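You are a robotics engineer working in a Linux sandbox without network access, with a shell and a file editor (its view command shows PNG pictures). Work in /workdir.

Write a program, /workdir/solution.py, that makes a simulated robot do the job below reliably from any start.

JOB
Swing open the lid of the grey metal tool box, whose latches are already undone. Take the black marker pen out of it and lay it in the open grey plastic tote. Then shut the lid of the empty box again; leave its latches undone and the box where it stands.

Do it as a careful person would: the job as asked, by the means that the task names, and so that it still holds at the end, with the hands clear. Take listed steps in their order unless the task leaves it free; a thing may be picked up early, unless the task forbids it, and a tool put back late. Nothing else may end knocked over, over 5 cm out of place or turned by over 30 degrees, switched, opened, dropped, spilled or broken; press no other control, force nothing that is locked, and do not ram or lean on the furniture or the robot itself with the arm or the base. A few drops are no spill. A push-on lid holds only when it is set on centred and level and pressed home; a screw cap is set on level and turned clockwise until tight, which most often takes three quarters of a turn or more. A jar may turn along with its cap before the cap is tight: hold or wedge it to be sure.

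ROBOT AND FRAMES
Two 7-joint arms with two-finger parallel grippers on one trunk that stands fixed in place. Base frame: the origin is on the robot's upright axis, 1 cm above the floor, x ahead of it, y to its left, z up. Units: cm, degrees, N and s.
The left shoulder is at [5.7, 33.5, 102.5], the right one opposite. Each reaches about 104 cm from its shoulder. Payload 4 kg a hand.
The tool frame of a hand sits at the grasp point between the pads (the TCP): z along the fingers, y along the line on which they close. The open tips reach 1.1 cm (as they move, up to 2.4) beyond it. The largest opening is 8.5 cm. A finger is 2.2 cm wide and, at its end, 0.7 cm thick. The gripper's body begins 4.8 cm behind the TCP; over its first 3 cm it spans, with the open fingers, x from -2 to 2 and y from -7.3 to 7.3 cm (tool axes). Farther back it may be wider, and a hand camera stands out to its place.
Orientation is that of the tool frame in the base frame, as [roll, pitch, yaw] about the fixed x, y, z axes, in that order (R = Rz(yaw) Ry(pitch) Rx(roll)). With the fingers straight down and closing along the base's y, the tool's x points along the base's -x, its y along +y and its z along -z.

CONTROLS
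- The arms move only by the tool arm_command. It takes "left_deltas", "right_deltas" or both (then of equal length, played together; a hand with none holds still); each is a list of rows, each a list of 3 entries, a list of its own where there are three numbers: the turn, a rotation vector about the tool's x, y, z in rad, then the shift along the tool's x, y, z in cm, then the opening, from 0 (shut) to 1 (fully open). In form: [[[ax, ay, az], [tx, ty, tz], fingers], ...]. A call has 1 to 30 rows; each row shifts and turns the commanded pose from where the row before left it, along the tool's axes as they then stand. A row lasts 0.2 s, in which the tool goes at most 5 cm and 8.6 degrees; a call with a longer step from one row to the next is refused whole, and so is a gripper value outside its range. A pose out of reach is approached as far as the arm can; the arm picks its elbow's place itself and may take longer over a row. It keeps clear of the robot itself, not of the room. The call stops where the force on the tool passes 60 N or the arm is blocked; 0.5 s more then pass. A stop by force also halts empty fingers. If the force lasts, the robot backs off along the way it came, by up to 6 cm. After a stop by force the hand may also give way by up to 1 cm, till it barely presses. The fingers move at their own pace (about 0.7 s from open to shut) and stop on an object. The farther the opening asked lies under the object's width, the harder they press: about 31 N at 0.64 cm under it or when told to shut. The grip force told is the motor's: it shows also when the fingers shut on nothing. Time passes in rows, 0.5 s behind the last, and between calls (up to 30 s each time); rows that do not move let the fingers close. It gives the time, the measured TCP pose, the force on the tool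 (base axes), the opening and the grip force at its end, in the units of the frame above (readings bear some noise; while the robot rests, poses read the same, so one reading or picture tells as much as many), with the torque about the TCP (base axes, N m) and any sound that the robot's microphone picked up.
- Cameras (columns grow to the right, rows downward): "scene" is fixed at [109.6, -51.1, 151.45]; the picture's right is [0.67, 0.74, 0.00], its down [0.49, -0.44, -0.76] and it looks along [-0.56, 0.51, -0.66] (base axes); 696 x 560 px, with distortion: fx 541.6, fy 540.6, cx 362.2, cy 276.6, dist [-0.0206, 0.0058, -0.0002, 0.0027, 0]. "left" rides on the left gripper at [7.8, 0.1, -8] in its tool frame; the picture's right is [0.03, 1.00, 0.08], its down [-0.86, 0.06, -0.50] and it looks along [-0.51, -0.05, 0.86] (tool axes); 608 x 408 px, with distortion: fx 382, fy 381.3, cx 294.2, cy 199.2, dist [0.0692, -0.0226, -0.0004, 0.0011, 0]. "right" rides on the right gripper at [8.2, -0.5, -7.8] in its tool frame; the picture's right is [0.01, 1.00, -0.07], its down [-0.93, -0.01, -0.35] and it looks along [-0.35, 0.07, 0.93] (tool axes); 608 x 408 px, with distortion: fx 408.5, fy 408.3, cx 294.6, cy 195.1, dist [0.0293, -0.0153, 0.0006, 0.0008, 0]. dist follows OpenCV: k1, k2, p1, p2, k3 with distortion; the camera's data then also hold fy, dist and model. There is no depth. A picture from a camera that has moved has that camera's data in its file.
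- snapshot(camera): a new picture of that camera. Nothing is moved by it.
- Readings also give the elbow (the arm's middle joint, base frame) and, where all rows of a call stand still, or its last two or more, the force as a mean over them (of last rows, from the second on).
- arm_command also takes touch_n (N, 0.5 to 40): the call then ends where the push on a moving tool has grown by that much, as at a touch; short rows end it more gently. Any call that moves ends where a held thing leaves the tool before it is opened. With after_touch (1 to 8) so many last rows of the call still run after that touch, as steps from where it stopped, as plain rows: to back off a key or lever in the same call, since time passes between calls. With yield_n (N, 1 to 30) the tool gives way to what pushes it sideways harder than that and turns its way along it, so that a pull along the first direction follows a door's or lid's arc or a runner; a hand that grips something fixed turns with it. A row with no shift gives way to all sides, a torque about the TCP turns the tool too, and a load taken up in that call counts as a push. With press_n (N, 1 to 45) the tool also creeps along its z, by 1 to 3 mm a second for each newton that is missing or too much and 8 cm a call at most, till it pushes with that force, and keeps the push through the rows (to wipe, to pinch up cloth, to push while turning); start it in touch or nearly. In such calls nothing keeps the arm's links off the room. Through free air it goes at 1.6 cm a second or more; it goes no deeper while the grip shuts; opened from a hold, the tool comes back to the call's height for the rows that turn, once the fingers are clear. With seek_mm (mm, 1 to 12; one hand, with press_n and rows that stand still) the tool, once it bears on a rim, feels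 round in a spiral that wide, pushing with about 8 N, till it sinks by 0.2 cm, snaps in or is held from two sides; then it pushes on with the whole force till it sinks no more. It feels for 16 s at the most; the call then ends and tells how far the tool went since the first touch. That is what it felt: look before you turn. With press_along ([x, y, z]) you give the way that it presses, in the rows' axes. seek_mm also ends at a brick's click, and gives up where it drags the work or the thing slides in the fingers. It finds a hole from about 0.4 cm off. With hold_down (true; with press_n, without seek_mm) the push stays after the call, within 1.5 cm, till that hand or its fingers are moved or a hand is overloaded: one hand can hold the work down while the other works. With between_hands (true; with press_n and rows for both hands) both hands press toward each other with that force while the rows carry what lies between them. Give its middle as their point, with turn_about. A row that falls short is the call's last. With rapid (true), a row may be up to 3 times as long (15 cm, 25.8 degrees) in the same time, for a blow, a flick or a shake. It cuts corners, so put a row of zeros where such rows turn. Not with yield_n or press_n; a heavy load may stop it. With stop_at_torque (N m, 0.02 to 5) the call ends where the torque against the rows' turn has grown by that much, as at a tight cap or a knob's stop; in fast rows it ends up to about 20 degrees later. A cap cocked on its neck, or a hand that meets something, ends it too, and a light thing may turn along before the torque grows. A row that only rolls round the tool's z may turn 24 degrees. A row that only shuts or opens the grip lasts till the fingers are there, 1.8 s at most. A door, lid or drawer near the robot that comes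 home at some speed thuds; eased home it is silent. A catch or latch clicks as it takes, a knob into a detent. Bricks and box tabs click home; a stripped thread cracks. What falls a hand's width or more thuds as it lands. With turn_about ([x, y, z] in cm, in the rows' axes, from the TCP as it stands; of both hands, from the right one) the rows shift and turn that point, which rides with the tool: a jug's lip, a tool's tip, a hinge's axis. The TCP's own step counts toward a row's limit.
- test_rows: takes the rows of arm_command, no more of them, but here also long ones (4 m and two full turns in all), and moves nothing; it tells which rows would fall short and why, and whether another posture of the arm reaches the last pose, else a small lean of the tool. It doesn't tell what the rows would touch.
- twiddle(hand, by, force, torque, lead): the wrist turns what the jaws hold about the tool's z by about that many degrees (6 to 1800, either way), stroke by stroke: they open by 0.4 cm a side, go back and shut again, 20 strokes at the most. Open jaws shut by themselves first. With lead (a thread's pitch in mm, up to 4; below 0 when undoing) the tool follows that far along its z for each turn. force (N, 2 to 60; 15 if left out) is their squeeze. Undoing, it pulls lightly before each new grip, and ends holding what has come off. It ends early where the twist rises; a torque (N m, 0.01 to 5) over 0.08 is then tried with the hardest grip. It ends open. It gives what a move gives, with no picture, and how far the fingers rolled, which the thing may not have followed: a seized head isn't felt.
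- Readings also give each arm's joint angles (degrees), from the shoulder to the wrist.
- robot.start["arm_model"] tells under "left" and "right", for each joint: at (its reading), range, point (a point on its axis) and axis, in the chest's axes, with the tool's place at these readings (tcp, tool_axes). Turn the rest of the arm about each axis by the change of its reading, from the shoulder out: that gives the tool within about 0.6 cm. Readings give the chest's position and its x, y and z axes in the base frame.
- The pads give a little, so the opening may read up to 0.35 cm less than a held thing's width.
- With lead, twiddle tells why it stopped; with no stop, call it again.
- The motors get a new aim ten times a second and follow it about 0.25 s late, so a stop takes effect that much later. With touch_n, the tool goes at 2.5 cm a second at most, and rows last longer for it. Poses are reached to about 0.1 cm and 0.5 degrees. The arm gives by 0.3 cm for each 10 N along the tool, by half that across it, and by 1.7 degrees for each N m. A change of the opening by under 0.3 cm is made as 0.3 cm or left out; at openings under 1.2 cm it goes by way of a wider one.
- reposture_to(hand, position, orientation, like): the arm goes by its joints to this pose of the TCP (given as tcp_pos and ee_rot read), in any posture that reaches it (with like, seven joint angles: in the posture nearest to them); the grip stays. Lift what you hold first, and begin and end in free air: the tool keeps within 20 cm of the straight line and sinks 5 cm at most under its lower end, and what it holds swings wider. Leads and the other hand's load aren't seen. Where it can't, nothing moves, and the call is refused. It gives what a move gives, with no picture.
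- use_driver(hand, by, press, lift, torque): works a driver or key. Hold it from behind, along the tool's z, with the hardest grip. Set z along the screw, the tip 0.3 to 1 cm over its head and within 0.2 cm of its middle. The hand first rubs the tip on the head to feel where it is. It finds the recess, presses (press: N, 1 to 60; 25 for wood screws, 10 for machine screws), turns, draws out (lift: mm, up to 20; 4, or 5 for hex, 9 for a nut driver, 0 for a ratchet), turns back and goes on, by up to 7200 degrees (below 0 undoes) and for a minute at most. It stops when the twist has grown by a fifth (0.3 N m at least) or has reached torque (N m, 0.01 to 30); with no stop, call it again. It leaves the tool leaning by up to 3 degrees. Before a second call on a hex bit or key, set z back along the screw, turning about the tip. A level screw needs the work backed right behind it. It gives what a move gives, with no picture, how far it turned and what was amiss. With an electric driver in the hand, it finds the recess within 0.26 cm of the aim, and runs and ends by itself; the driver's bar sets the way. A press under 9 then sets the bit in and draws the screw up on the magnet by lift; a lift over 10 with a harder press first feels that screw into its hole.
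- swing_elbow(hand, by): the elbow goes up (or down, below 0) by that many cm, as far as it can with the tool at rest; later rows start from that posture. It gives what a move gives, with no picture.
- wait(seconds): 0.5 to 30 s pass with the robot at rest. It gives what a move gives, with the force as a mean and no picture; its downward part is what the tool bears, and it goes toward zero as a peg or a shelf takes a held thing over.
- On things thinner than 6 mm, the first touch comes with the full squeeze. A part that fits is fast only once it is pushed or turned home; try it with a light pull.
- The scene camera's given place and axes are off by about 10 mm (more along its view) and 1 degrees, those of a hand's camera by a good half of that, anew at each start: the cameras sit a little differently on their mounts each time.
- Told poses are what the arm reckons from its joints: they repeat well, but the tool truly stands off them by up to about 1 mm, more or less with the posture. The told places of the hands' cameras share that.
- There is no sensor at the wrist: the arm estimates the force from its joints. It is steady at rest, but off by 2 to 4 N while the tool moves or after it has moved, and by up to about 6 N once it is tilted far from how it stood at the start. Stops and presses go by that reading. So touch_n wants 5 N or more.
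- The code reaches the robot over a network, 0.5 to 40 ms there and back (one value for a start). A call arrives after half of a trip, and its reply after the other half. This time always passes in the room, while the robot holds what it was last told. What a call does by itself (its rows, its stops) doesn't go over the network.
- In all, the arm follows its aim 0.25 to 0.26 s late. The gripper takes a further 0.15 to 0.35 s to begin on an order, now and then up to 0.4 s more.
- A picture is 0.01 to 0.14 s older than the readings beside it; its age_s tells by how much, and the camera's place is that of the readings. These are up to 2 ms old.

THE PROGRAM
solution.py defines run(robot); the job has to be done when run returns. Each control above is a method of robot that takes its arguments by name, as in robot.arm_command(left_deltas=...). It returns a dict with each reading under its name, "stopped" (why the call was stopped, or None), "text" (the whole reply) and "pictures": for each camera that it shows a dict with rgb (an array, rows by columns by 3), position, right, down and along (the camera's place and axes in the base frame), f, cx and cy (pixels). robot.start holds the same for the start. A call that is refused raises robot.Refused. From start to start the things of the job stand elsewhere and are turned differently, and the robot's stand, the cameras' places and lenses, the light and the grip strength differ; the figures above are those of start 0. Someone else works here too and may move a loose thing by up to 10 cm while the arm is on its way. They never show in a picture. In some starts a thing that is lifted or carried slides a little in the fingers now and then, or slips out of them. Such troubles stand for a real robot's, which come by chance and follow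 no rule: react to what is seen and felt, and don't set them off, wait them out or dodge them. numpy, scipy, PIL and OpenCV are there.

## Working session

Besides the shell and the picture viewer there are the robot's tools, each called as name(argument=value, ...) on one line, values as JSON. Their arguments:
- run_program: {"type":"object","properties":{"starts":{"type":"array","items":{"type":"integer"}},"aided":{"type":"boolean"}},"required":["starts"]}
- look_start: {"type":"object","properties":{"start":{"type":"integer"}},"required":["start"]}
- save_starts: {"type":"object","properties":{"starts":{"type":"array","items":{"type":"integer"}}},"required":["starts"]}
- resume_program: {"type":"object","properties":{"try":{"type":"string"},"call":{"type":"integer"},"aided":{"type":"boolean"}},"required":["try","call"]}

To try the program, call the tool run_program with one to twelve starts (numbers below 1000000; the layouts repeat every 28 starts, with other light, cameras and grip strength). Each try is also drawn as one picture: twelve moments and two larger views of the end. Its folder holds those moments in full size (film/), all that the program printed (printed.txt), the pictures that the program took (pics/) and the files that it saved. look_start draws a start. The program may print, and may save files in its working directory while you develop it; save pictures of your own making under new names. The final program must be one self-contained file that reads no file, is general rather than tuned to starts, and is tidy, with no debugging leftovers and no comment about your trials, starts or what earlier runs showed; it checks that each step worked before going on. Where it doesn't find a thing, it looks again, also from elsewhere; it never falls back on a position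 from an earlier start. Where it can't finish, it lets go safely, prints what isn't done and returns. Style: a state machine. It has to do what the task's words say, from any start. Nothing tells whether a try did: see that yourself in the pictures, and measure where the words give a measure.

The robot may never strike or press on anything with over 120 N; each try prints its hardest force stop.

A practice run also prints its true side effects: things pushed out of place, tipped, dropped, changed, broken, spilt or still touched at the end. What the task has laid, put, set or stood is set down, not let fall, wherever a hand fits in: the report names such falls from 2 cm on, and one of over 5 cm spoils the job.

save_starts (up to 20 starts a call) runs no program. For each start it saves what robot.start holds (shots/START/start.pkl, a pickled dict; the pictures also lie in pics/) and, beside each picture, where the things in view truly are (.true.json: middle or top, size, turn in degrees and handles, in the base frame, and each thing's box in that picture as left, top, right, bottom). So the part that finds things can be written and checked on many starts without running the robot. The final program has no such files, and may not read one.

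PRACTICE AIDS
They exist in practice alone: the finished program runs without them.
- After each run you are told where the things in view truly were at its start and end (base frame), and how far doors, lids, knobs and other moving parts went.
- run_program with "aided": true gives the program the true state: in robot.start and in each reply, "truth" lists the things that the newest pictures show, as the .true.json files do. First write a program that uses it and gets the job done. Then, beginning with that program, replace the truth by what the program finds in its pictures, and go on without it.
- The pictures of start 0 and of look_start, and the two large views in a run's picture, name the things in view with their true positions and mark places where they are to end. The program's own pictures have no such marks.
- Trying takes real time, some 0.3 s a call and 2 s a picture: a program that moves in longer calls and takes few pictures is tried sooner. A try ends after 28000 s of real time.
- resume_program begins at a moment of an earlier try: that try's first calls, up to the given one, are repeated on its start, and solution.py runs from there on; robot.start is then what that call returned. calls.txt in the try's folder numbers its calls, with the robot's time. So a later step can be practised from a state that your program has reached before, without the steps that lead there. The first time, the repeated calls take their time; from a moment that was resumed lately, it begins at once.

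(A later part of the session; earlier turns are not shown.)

View /workdir/runs/023_start101/film.png

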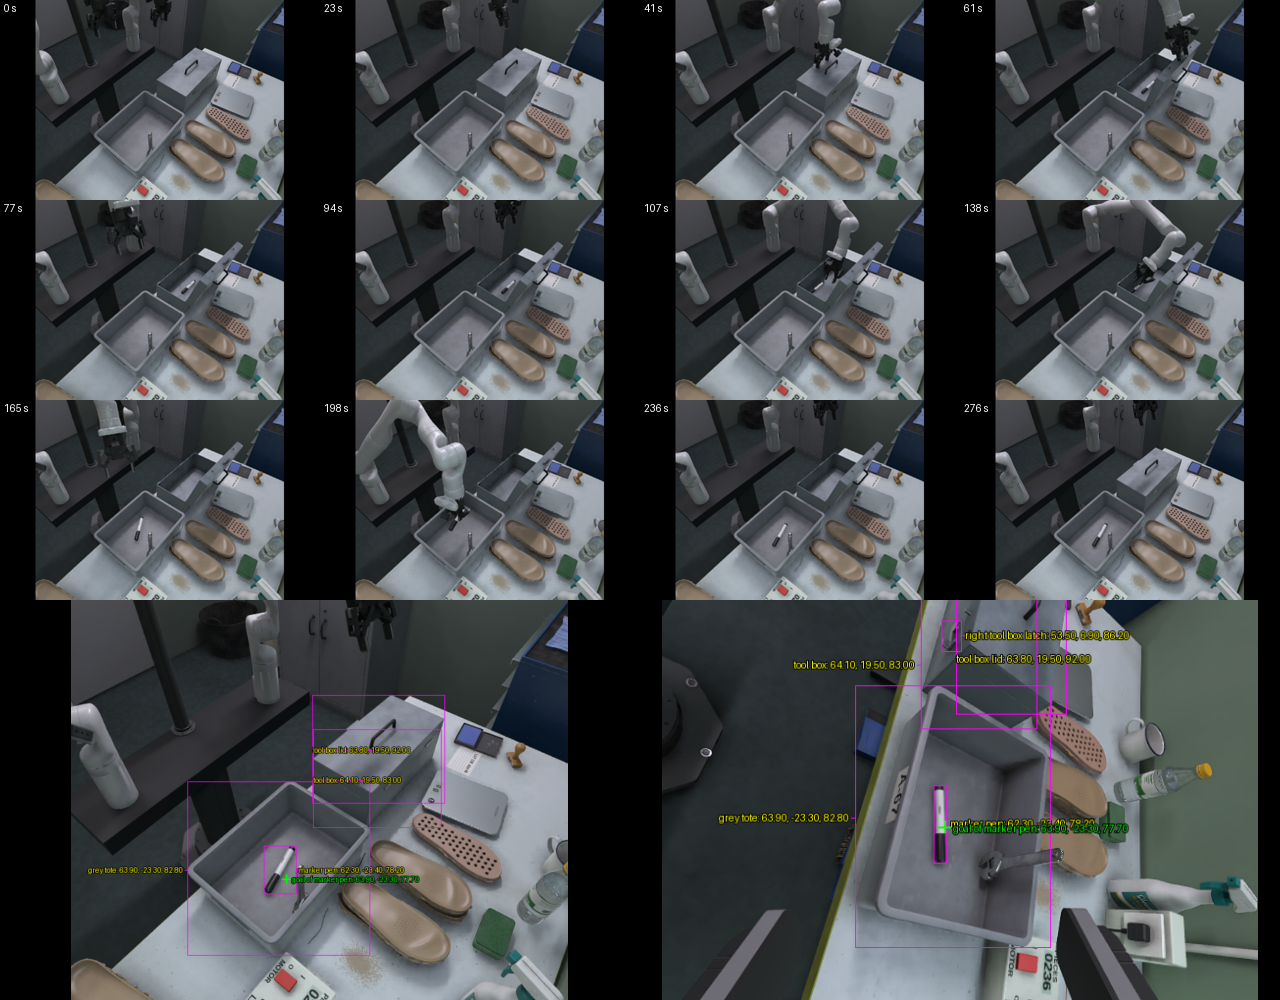

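View /workdir/runs/023_start109/film.png

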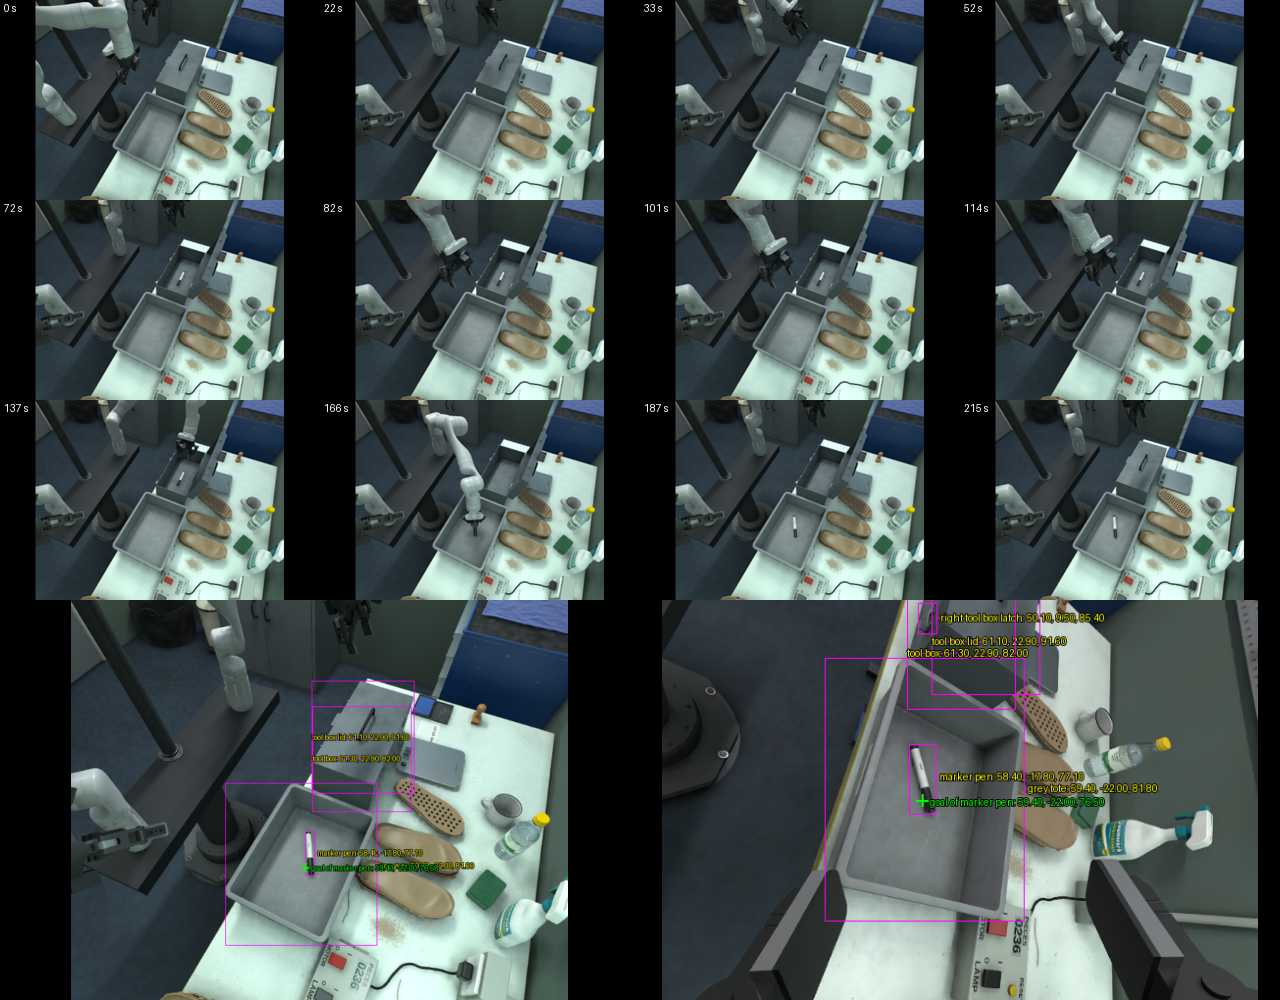

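View /workdir/runs/023_start110/film.png

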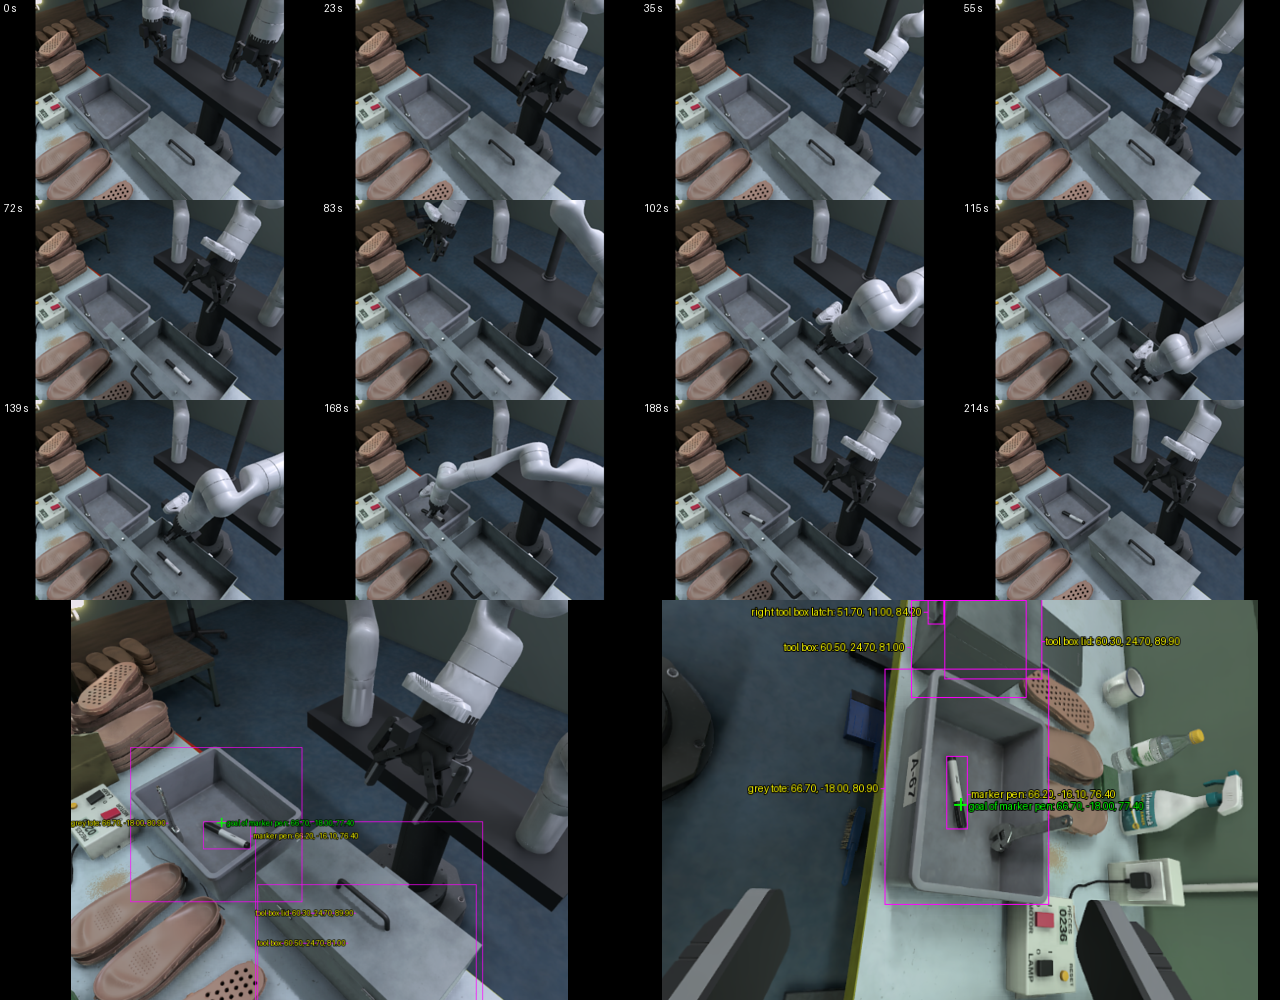

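View /workdir/runs/023_start111/film.png

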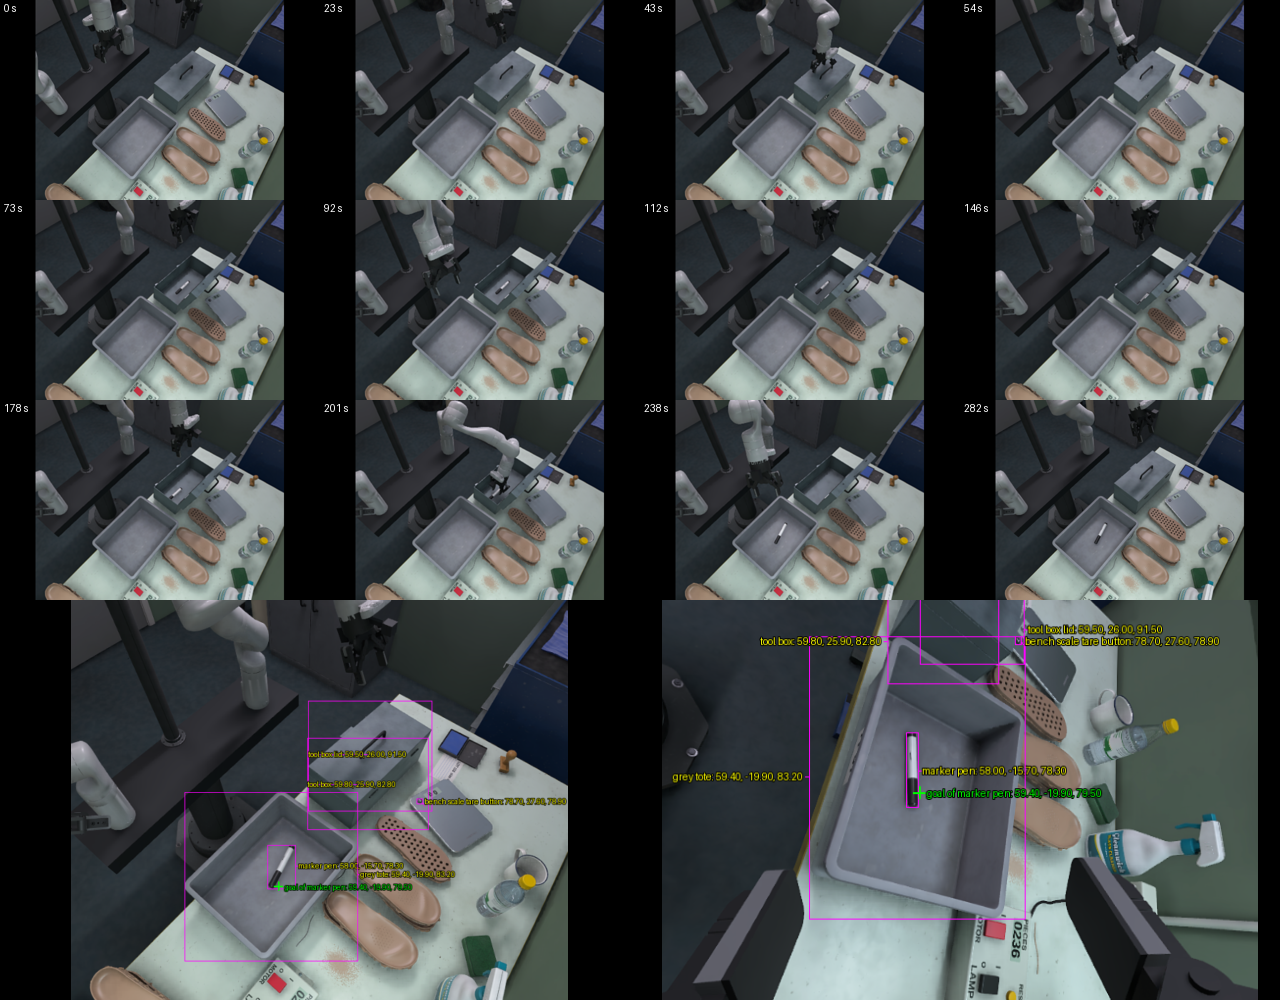

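```bash
cd /workdir && sed -n 1,520p solution.py
```

```text
"""Open the tool box, move the marker pen from it into the tote, and shut the box again.

The left arm does the work and its camera does the looking; the right arm watches the tote
and steps in for a pen that the left one can't get at. Things are found by fitting their
edges to the pictures; views from several sides also give the error of the camera's mount.
The lid swings freely, so it is held by the two ends of its lifting lip through the whole
swing. Units: cm, degrees, N, s.
"""
from collections import Counter
from dataclasses import dataclass, replace
from functools import cache
from itertools import product

import cv2
import numpy as np
from scipy.optimize import least_squares
from scipy.spatial.transform import Rotation

# ----------------------------------------------------------------------------- geometry

X, Y, Z = np.eye(3)


def turn(axis, degrees):
    return cv2.Rodrigues(np.radians(float(degrees)) * axis)[0]


def unit(v):
    v = np.asarray(v, float)
    return v / np.maximum(np.linalg.norm(v, axis=-1, keepdims=True), 1e-9)


def wrap(degrees, period=360):
    return (degrees + period / 2) % period - period / 2


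def bearing(v):
    return np.degrees(np.arctan2(v[1], v[0]))


def slope(v):
    return np.degrees(np.arctan2(v[2], np.hypot(v[0], v[1])))


@dataclass(frozen=True)
class Place:
    """Where an upright thing stands, how it is turned, and its size against its model."""
    origin: np.ndarray
    yaw: float = 0.0
    scale: float = 1.0

    @property
    def axes(self):
        c, s = np.cos(np.radians(self.yaw)), np.sin(np.radians(self.yaw))
        return np.array([[c, -s, 0], [s, c, 0], [0, 0, 1]])

    def world(self, points):
        return self.origin + self.scale * np.asarray(points, float) @ self.axes.T

    def local(self, points):
        return (np.asarray(points, float) - self.origin) @ self.axes / self.scale

    def changed(self, by):
        """The place after a change of (x, y, z, yaw, scale)."""
        return Place(self.origin + by[:3], self.yaw + by[3], self.scale + by[4])

    def apart(self, other, lever):
        """How far a point at `lever` from the origin moves at most between two places."""
        return (np.linalg.norm((self.origin - other.origin)[:2])
                + lever * np.radians(abs(wrap(self.yaw - other.yaw))))


@dataclass(frozen=True)
class Pose:
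    """A hand's TCP and tool axes."""
    origin: np.ndarray
    axes: np.ndarray

    def world(self, points):
        return self.origin + np.asarray(points, float) @ self.axes.T

    def local(self, points):
        return (np.asarray(points, float) - self.origin) @ self.axes

    def shifted(self, by):
        return Pose(self.origin + by, self.axes)

    def drawn_back(self, by):
        return self.shifted(-by * self.axes[:, 2])

    def at_height(self, z):
        return self.shifted((z - self.origin[2]) * Z)

    def seen_from(self, frame):
        return type(self)(frame.local(self.origin), frame.axes.T @ self.axes)

    def turned_like(self, other):
        return (self.axes * other.axes).sum() > 1 + 2 * np.cos(np.radians(12))


# ------------------------------------------------------------------------ shapes of things

@dataclass(frozen=True)
class Edge:
    """A straight edge of a model; `dark` points to its darker side where that is known."""
    part: str
    start: tuple
    end: tuple
    samples: int
    dark: tuple = (0, 0, 0)


def rod_edges(part, start, end, radius, samples, eye, dark=1):
    """The two outlines of a round rod as seen from `eye`."""
    start, end = np.array(start, float), np.array(end, float)
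    side = radius * unit(np.cross(end - start, eye - start))
    return [Edge(part, start + s, end + s, samples, -dark * unit(s)) for s in (side, -side)]


def frame_edges(part, front, back, half, z, corner, samples, hollow=False):
    """The sides of a level rectangle, without its corners; a hollow one is darker inside."""
    return ([Edge(part, (x, corner - half, z), (x, half - corner, z), samples[0], hollow * inward)
             for x, inward in ((front, X), (back, -X))]
            + [Edge(part, (front + corner, y, z), (back - corner, y, z), samples[1], hollow * inward)
               for y, inward in ((half, -Y), (-half, Y))])


class Box:
    """Proportions of the tool box: origin mid-hinge, x from latches to hinge, z up."""
    FRONT, BACK, HALF = -19.72, -0.21, 20.03
    FOOT, FLOOR, RIM, TOP = -12.35, -11.92, 0.04, 4.1
    LIP_EDGE, LIP_HALF, LIP_TOP, LIP_UNDER = -21.18, 3.06, 3.04, 2.66
    BAR_X, BAR_Z, BAR_HALF, BAR_RADIUS = -9.96, 7.23, 6.08, 0.49
    WALL, LATCH_HALF, OPEN = 0.27, 14.0, 105.0

    @classmethod
    def shut_edges(cls, eye):
        edges = frame_edges("lid", cls.FRONT, cls.BACK, cls.HALF, cls.TOP, 0.5, (28, 20)) + cls.bar_edges(eye)
        for y in (-cls.BAR_HALF, cls.BAR_HALF):
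            if abs(unit(eye - (cls.BAR_X, y, cls.TOP))[0]) > 0.42:
                edges += rod_edges("handle", (cls.BAR_X, y, cls.TOP + 0.2),
                                   (cls.BAR_X, y, cls.TOP + 1.4), cls.BAR_RADIUS, 2, eye)
        if eye[0] < cls.FRONT + 0.3 * (eye[2] - cls.TOP):
            edges.append(Edge("lip", (cls.LIP_EDGE, 0.3 - cls.LIP_HALF, cls.LIP_TOP),
                              (cls.LIP_EDGE, cls.LIP_HALF - 0.3, cls.LIP_TOP), 8))
            edges += [Edge("lip end", (cls.LIP_EDGE + 0.25, y, cls.LIP_TOP),
                           (cls.LIP_EDGE + 1.05, y, cls.LIP_TOP), 3)
                      for y in (-cls.LIP_HALF, cls.LIP_HALF)]
        return edges + cls.front_edges(eye)

    @classmethod
    def open_edges(cls, eye):
        swung = turn(Y, cls.OPEN)
        lid = [Edge(e.part, swung @ e.start, swung @ e.end, e.samples, swung @ e.dark)
               for e in cls.raised_lid_edges(eye @ swung)]
        if eye[0] > 0:
            return lid
        rim = frame_edges("rim", cls.FRONT + cls.WALL, cls.BACK - cls.WALL, cls.HALF - cls.WALL, cls.RIM,
                          0.5, (28, 20), hollow=True)
        return rim + lid + cls.front_edges(eye)

    @classmethod
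    def raised_lid_edges(cls, eye):
        """The lid as seen from before its front, in its own frame."""
        edges = [Edge("lid", (cls.FRONT, -cls.HALF, z), (cls.FRONT, cls.HALF, z), 28) for z in (cls.RIM, cls.TOP)]
        if eye[2] < cls.RIM - 2:
            edges += [Edge("lid side", (cls.FRONT, y, cls.RIM), (cls.BACK, y, cls.RIM), 14, -np.sign(y) * Y)
                      for y in (cls.WALL - cls.HALF, cls.HALF - cls.WALL)]
        if np.interp(cls.FRONT, (eye[0], cls.BAR_X), (eye[2], cls.BAR_Z)) > cls.TOP + cls.BAR_RADIUS:
            edges += cls.bar_edges(eye)
        if np.linalg.norm(eye - (cls.LIP_EDGE, 0, cls.LIP_TOP)) < 25:
            for side, z in ((1, cls.LIP_TOP), (-1, cls.LIP_UNDER)):
                x, y = cls.LIP_EDGE, side * cls.LIP_HALF
                edges += [Edge("lip", (x, -0.9 * y, z), (x, 0.9 * y, z), 8, side * Z),
                          Edge("lip end", (x, y, cls.LIP_UNDER), (x, y, cls.LIP_TOP), 3, side * Y)]
        return edges

    @classmethod
    def bar_edges(cls, eye):
        return rod_edges("handle", (cls.BAR_X, 1.3 - cls.BAR_HALF, cls.BAR_Z),
                         (cls.BAR_X, cls.BAR_HALF - 1.3, cls.BAR_Z), cls.BAR_RADIUS, 14, eye)

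    @classmethod
    def front_edges(cls, eye):
        if unit(eye - (cls.FRONT, 0, cls.FOOT))[0] > -0.08:
            return []
        return ([Edge("foot", (cls.FRONT, -cls.HALF, cls.FOOT), (cls.FRONT, cls.HALF, cls.FOOT), 14)]
                + [Edge("corner", (cls.FRONT, y, cls.FOOT + 1), (cls.FRONT, y, cls.RIM - 1), 5)
                   for y in (-cls.HALF, cls.HALF)])


class Tote:
    """Proportions of the tote: origin in the middle of its rim, y along its length."""
    HALF_X, HALF_Y, RIM_WIDTH = 13.37, 17.84, 1.3
    FLOOR_X, FLOOR_Y = 11.0, 15.4
    HEIGHT, FLOOR = 11.9, 0.35

    @classmethod
    def edges(cls, eye):
        x, y, w = cls.HALF_X, cls.HALF_Y, cls.RIM_WIDTH
        return (frame_edges("outer", -x, x, y, -0.1, 3, (20, 16))
                + frame_edges("inner", w - x, x - w, y - w, 0, 2, (20, 16), hollow=True))


class Pads:
    """The fully open finger pads in the tool frame, as the hand's camera sees them."""
    SIDE, INNER, SEAM, OUTER, TIP, ROOT = 1.107, 4.285, 4.432, 4.942, 1.02, -2.65

    @classmethod
    def edges(cls, eye):
        x, tip, root, edges = cls.SIDE, cls.TIP, cls.ROOT, []
        for s in (-1, 1):
            inner, seam, outer = s * cls.INNER, s * cls.SEAM, s * cls.OUTER
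            edges += [Edge("pad", (-x, inner, tip - 0.7), (-x, inner, tip - 2.6), 10, (0, s, 0)),
                      Edge("pad", (-0.6, inner, tip), (0.7, inner, tip), 8, (0, s, 0)),
                      Edge("seam", (x, seam, tip - 0.6), (x, seam, root + 0.3), 10, (0, -s, 0)),
                      Edge("back", (x, outer, tip - 1.6), (x, outer, root + 0.3), 6, (0, s, 0))]
        return edges


class Marker(Pose):
    """The pen, x from its middle to its cap. Its barrel is white; cap and end plug are black."""
    HALF, RADIUS, CAP_FROM, PLUG_TO = 6.75, 0.9, 1.84, -6.0

    @classmethod
    def along(cls, middle, axis):
        return cls(middle, turn(Z, bearing(axis)) @ turn(Y, -slope(axis)))

    @property
    def axis(self):
        return self.axes[:, 0]

    def changed(self, by):
        """The pen after a change of (x, y, z, swivel, tilt)."""
        return Marker(self.origin + by[:3], self.axes @ turn(Z, by[3]) @ turn(Y, by[4]))

    def points(self):
        return self.world(np.linspace(-1, 1, 9)[:, None] * (self.HALF - self.RADIUS) * X)

    def apart(self, other):
        return np.linalg.norm(self.points() - other.points(), axis=1).max()

    @classmethod
    def edges(cls, eye):
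        edges = rod_edges("cap", (cls.CAP_FROM + 0.3, 0, 0), (cls.HALF - 0.6, 0, 0), cls.RADIUS + 0.02, 8, eye)
        edges += rod_edges("barrel", (cls.PLUG_TO + 0.3, 0, 0), (cls.CAP_FROM - 0.3, 0, 0),
                           cls.RADIUS - 0.07, 12, eye, dark=-1)
        near = 0.95 * cls.RADIUS * unit(eye * (0, 1, 1))
        side = 0.35 * unit(np.cross(near, X))
        return edges + [Edge("band", x * X + near - side, x * X + near + side, 4, np.sign(x) * X)
                        for x in (cls.CAP_FROM, cls.PLUG_TO)]


# ------------------------------------------------------------------------------- vision

MOUNT_PLAY = np.array([0.5, 0.5, 0.7, 0.6, 0.6, 0.6])
POSE_PLAY = np.array([0.06, 0.06, 0.06, 0.12, 0.12, 0.12])
UNKNOWN = np.array([3, 3, 1, 5, 0.05])
SLIDING = np.array([3, 3, 0.02, 5, 0.0005])


class Shot:
    """An undistorted picture with its camera, and the pose of the hand that carries it."""
    DIRECTIONS = 16

    def __init__(self, picture, mount=None, hand=None, hidden=()):
        self.picture, self.hand = picture, hand
        self.lens = np.array([[picture["f"], 0, picture["cx"]],
                              [0, picture.get("fy", picture["f"]), picture["cy"]], [0, 0, 1.0]])
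        self.told_eye = np.array(picture["position"], float)
        self.told_axes = Rotation.from_matrix(
            np.array([picture["right"], picture["down"], picture["along"]], float).T).as_matrix()
        self.correct(np.zeros(6) if mount is None else mount)
        rgb = np.asarray(picture["rgb"], np.float32)
        maps = cv2.initUndistortRectifyMap(self.lens, np.array(picture.get("dist", np.zeros(5)), float),
                                           None, self.lens, rgb.shape[1::-1], cv2.CV_32FC1)
        rgb = cv2.remap(rgb, *maps, cv2.INTER_LINEAR, borderMode=cv2.BORDER_REPLICATE)
        self.rgb = cv2.GaussianBlur(rgb, (0, 0), 0.6)
        self.tone = np.log(self.rgb.mean(axis=2) + 8)
        clear = cv2.remap(np.ones(rgb.shape[:2], np.uint8), *maps, cv2.INTER_NEAREST)
        clear = cv2.erode(clear, np.ones((7, 7), np.uint8), borderValue=0)
        for points in hidden:
            outline = self.project(hand.world(points)).astype(np.int32)
            cv2.fillConvexPoly(clear, cv2.convexHull(outline), 0)
        self.clear = clear.astype(np.float32)

    def correct(self, error):
        """Correct the camera's told place by a shift and a turn in its own axes."""
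        self.eye = self.told_eye + self.told_axes @ error[:3]
        self.axes = self.told_axes @ cv2.Rodrigues(np.radians(error[3:]))[0]

    def project(self, points):
        p = (points - self.eye) @ self.axes
        return p[..., :2] / np.maximum(p[..., 2:], 0.5) * self.lens.diagonal()[:2] + self.lens[:2, 2]

    @staticmethod
    def read(image, pixels):
        flat = np.clip(pixels, -9, 9999).astype(np.float32).reshape(len(pixels), -1, 2)
        values = cv2.remap(image, flat, None, cv2.INTER_LINEAR, borderMode=cv2.BORDER_REPLICATE)
        return values.reshape(pixels.shape[:-1] + image.shape[2:])

    def edge_maps(self, slack):
        """For each direction, how surely an edge lies within `slack` pixels: first the
        maps for edges that brighten that way, then those for edges of either sign."""
        tone = cv2.GaussianBlur(self.tone, (0, 0), 0.9)
        gx, gy = (cv2.Sobel(tone, cv2.CV_32F, *order) / 8 for order in ((1, 0), (0, 1)))
        size, angle = np.hypot(gx, gy), np.arctan2(gy, gx)
        sure = np.clip((size - 1.5 * np.median(size)) / 0.03, 0, 1)
        sure *= size / (cv2.dilate(size, np.ones((3, 3), np.uint8)) + 1e-6)
        disc = cv2.getStructuringElement(cv2.MORPH_ELLIPSE, (2 * slack + 1,) * 2)
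        signed = np.array([
            cv2.dilate(sure * np.maximum(np.cos(angle - 2 * np.pi * k / self.DIRECTIONS), 0) ** 12, disc)
            for k in range(self.DIRECTIONS)])
        maps = np.concatenate([signed, np.maximum(signed, np.roll(signed, self.DIRECTIONS // 2, 0))])
        maps[:, self.clear == 0] = 0.3
        return maps


class Outline:
    """Points along a model's edges as one shot sees them, and the pixels matched to them."""

    def __init__(self, shot, model, place):
        edges = model(place.local(shot.eye))
        counts = [e.samples for e in edges]
        self.shot = shot
        self.parts = np.repeat([e.part for e in edges], counts)
        self.points = np.concatenate([np.linspace(e.start, e.end, 2 * e.samples + 1)[1::2] for e in edges])
        along = np.repeat([unit(np.subtract(e.end, e.start)) for e in edges], counts, axis=0)
        dark = np.repeat([e.dark for e in edges], counts, axis=0)
        self.pixels = shot.project(place.world(self.points))
        self.along = unit(shot.project(place.world(self.points + 0.1 * along)) - self.pixels)
        self.across = self.along[:, ::-1] * (-1, 1)
        to_dark = shot.project(place.world(self.points + 0.1 * dark)) - self.pixels
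        self.sign = -np.sign((to_dark * self.across).sum(axis=1)) * dark.any(axis=1)
        self.visible = shot.read(shot.clear, self.pixels) > 0.99
        self.found = np.zeros(len(self.points), bool)

    def scores(self, maps, place, shifts):
        """How well the outline lies on the edge maps for each of many shifts of its place."""
        shot, sign, across = self.shot, self.sign[::2], self.across[::2]
        angle = np.arctan2(across[:, 1], across[:, 0]) + np.pi * (sign < 0)
        layer = np.rint(angle / (2 * np.pi) * shot.DIRECTIONS).astype(int) % shot.DIRECTIONS
        layer += shot.DIRECTIONS * (sign == 0)
        to_image = shot.axes @ shot.lens.T
        points = ((place.world(self.points[::2]) - shot.eye) @ to_image).astype(np.float32)
        shifts = (shifts @ to_image).astype(np.float32)
        u, v, depth = (points[:, k] + shifts[:, k, None] for k in range(3))
        depth = np.maximum(depth, 1)
        columns = np.clip(u / depth + 0.5, 0, maps.shape[2] - 1).astype(int)
        rows = np.clip(v / depth + 0.5, 0, maps.shape[1] - 1).astype(int)
        return maps[layer, rows, columns].mean(axis=1)

    def match(self, reach):
        """Move each pixel across its edge to the likeliest edge within `reach` pixels."""
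        steps = np.arange(-reach - 1.5, reach + 1.6, 0.5)
        grid = (self.pixels[:, None, None] + steps[:, None, None] * self.across[:, None, None]
                + np.arange(-3, 4)[:, None] * self.along[:, None, None])
        profile = self.shot.read(self.shot.rgb, grid).mean(axis=2)
        rise = (profile[:, 4:] - profile[:, :-4]) / 2
        size = np.where(self.sign[:, None] == 0, np.sqrt((rise ** 2).mean(axis=2)),
                        self.sign[:, None] * rise.mean(axis=2))
        before, here, after = size[:, :-2], size[:, 1:-1], size[:, 2:]
        contrast = here / (profile[:, 3:-3].mean(axis=2) + 8)
        merit = np.where((here > before) & (here >= after) & (contrast > 0.014),
                         np.sqrt(np.clip(contrast, 0, 0.08)) * np.exp(-(steps[3:-3] / reach) ** 2), 0)
        best = np.arange(len(merit)), merit.argmax(axis=1)
        bend = np.minimum(before[best] - 2 * here[best] + after[best], -1e-6)
        offset = steps[3:-3][best[1]] + np.clip(0.25 * (before[best] - after[best]) / bend, -0.5, 0.5)
        self.found = self.visible & (merit[best] > 0)
        self.pixels = self.pixels + offset[:, None] * self.across
        return self

    def misfit(self, place):
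        offset = self.shot.project(place.world(self.points[self.found])) - self.pixels[self.found]
        return (offset * self.across[self.found]).sum(axis=1)

    def support(self, part=""):
        """The share of a part's visible points at which an edge was found."""
        chosen = self.visible & np.char.startswith(self.parts, part)
        return self.found[chosen].mean() if chosen.sum() >= 3 else 0.0


def soften(pixels):
    """Residuals whose squares grow only slowly for stray matches."""
    return np.sign(pixels) * np.sqrt(np.log1p((pixels / 0.8) ** 2))


def refine(shots, model, place, freedom, reaches=(6, 3, 2)):
    """Fit a place to some shots; its five figures may change by about `freedom`."""
    def residuals(v):
        fitted = place.changed(v * freedom)
        return np.concatenate([soften(outline.misfit(fitted)) for outline in outlines] + [v])

    change = np.zeros(5)
    for reach in reaches:
        outlines = [Outline(shot, model, place.changed(change * freedom)).match(reach) for shot in shots]
        change = least_squares(residuals, change, method="lm", max_nfev=200).x
    return place.changed(change * freedom)


def search(shot, model, near, span, yaw_span, scales, freedom):
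    """The best place of a model within `span` cm and `yaw_span` degrees of `near`, with its outline."""
    maps = shot.edge_maps(max(2, round(0.5 * shot.lens[0, 0] / np.linalg.norm(near.origin - shot.eye))))
    steps = np.arange(-span, span + 0.1, 1.0)
    shifts = np.array([(x, y, 0) for x in steps for y in steps])
    guesses = []
    for yaw, scale in product(np.arange(-yaw_span, yaw_span + 0.1, 3.0), scales):
        place = Place(near.origin, near.yaw + yaw, scale)
        score = Outline(shot, model, place).scores(maps, place, shifts)
        guesses.append((score.max(), replace(place, origin=near.origin + shifts[score.argmax()])))
    guesses.sort(key=lambda guess: -guess[0])
    places = [refine([shot], model, place, freedom) for _, place in guesses[:10]]
    fits = [(place, Outline(shot, model, place).match(1.5)) for place in places]
    return max(fits, key=lambda fit: np.where(fit[1].visible, fit[1].found, 0.5).mean())


def find_pads(shots):
    """The outline of the open pads in a blend of some shots, where only they stay dark and sharp."""
    mean = np.mean([np.asarray(shot.picture["rgb"], float) ** 3 for shot in shots], axis=0) ** (1 / 3)
    shot = Shot({**shots[-1].picture, "rgb": mean}, hand=shots[-1].hand)
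    across, along = np.arange(-2.0, 2.01, 0.07), np.arange(-2.1, 2.11, 0.15)
    shifts = np.stack(np.meshgrid(across, across, along), axis=-1).reshape(-1, 3)
    score = Outline(shot, Pads.edges, shot.hand).scores(shot.edge_maps(2), shot.hand, -shifts @ shot.axes.T)
    error = np.append(shifts[score.argmax()], np.zeros(3))

    def residuals(v):
        shot.correct(v)
        return np.append(soften(outline.misfit(shot.hand)), v / MOUNT_PLAY)

    for reach in (5, 3, 2):
        shot.correct(error)
        outline = Outline(shot, Pads.edges, shot.hand).match(reach)
        error = least_squares(residuals, error, method="lm", max_nfev=200).x
    return outline


def calibrate(outlines, pads, place, felt_top=None):
    """Fit the box's place and the camera's mount error to outlines in several shots and to the felt
    height of the lid. Also tells by how many times their play the hand's poses would have to be off."""
    def errors(v):
        mount, slips = v[5:11] * MOUNT_PLAY, v[11:].reshape(-1, 6) * POSE_PLAY
        return place.changed(v[:5] * UNKNOWN), mount, slips

    def residuals(v):
        fitted, mount, slips = errors(v)
        pads.shot.correct(mount)
        for outline, slip in zip(outlines, slips):
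            outline.shot.correct(mount + slip)
        pixels = [outline.misfit(fitted) for outline in outlines] + [pads.misfit(pads.shot.hand)]
        height = [] if felt_top is None else [(fitted.world(Box.TOP * Z)[2] - felt_top) / 0.07]
        return np.concatenate([loss(np.concatenate(pixels)), height, v])

    best = np.zeros(11 + 6 * len(outlines))
    for loss in (np.asarray, soften):
        best = least_squares(residuals, best, method="lm", max_nfev=2000).x
    return *errors(best)[:2], np.abs(best[11:]).max()


def level_grid(place, half_x, half_y, cell):
    """Points of a level grid round a place, rows along its y and columns along its x."""
    x, y = np.meshgrid(np.arange(-half_x, half_x, cell), np.arange(-half_y, half_y, cell))
    return place.world(np.stack([x, y, np.zeros_like(x)], axis=-1))


def marker_scores(tone, cell, stretch):
    """For each cell of a grid, how much the tones round it look like the pen lying along the rows.
    `stretch` is the pen's seen length against its true one, below 0 with the cap to the left."""
    def at(image, along, across=0.0):
        return np.roll(image, (-round(across / cell), -round(stretch * along / cell)), (0, 1))

    strip, dot = (cv2.blur(tone, (2 * round(abs(stretch) * half / cell) + 1, 3)) for half in (1.5, 0.2))
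    cap, barrel = at(strip, 4.2), np.minimum(at(strip, -0.2), at(strip, -4))
    band = np.minimum(barrel - cap, at(dot, 0.9) - at(dot, 2.8))
    beside_cap = np.minimum(at(strip, 4.2, -1.8), at(strip, 4.2, 1.8))
    beside_barrel = np.maximum(at(strip, -2, -1.5), at(strip, -2, 1.5))
    return (np.tanh(band / 0.8) + 0.8 * np.tanh((beside_cap - cap) / 0.35)
            + 0.8 * np.tanh(np.maximum(barrel - beside_barrel, -0.05) / 0.35)
            + 0.6 * np.tanh((at(dot, -5.2) - at(dot, -6.4)) / 0.5))


def spot_marker(shot, centre):
    """Streaks in a shot that may be the pen, each as its two ends on the level plane through `centre`."""
    cell, guesses, streaks = 0.25, [], []
    for heading in range(0, 180, 5):
        grid = level_grid(Place(centre, heading), 30, 27, cell)
        pixels = shot.project(grid)
        tone, clear = shot.read(shot.tone, pixels), shot.read(shot.clear, pixels)
        for stretch, way in product(1.12 ** np.arange(-9, 4), (1, -1)):
            seen = cv2.blur(clear, (round(12 * stretch / cell), 5)) > 0.9
            score = marker_scores(tone, cell, way * stretch) * seen
            half = way * stretch * Marker.HALF * turn(Z, heading) @ X
            guesses.append((score.max(), grid.reshape(-1, 3)[score.argmax()] + np.array([-half, half])))
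    for score, ends in sorted(guesses, key=lambda guess: -guess[0]):
        if score > 1.5 and len(streaks) < 20 and all(np.abs(ends - other).max() > 1.5 for other in streaks):
            streaks.append(ends)
    return streaks


def meet(eyes, points):
    """Where the rays from the eyes through the points come nearest each other, and by how much they miss."""
    rays = unit(points - eyes)
    across = np.eye(3) - rays[:, :, None] * rays[:, None]
    point = np.linalg.lstsq(across.sum(axis=0), np.einsum("kij,kj->i", across, eyes), rcond=None)[0]
    return point, np.abs(np.einsum("kij,kj->ki", across, point - eyes)).max()


def fit_marker(shots, pen, freedom):
    """The pen fitted to the shots, and the share of its edges that they show; 0 if it isn't there."""
    reach = 0.8 * shots[0].lens[0, 0] / np.linalg.norm(pen.origin - shots[0].eye)
    pen = refine(shots, Marker.edges, pen, freedom, (reach, 0.7 * reach, 0.4 * reach))
    outlines = [Outline(shot, Marker.edges, pen).match(max(1.5, reach / 4)) for shot in shots]
    shown = all(o.support("barrel") > 0.65 and o.support("cap") > 0.4 and o.support("band") > 0.3 for o in outlines)
    return pen, shown * np.mean([outline.support() for outline in outlines])


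def cap_contrast(shot, pen):
    """How much darker than its barrel a shot shows the pen's cap."""
    barrel, cap = (pen.world(list(product(x + np.linspace(-1.5, 1.5, 7), (-0.4, 0, 0.4), [0]))) for x in (-2, 4.7))
    return np.median(shot.read(shot.tone, shot.project(barrel)) - shot.read(shot.tone, shot.project(cap)))
```

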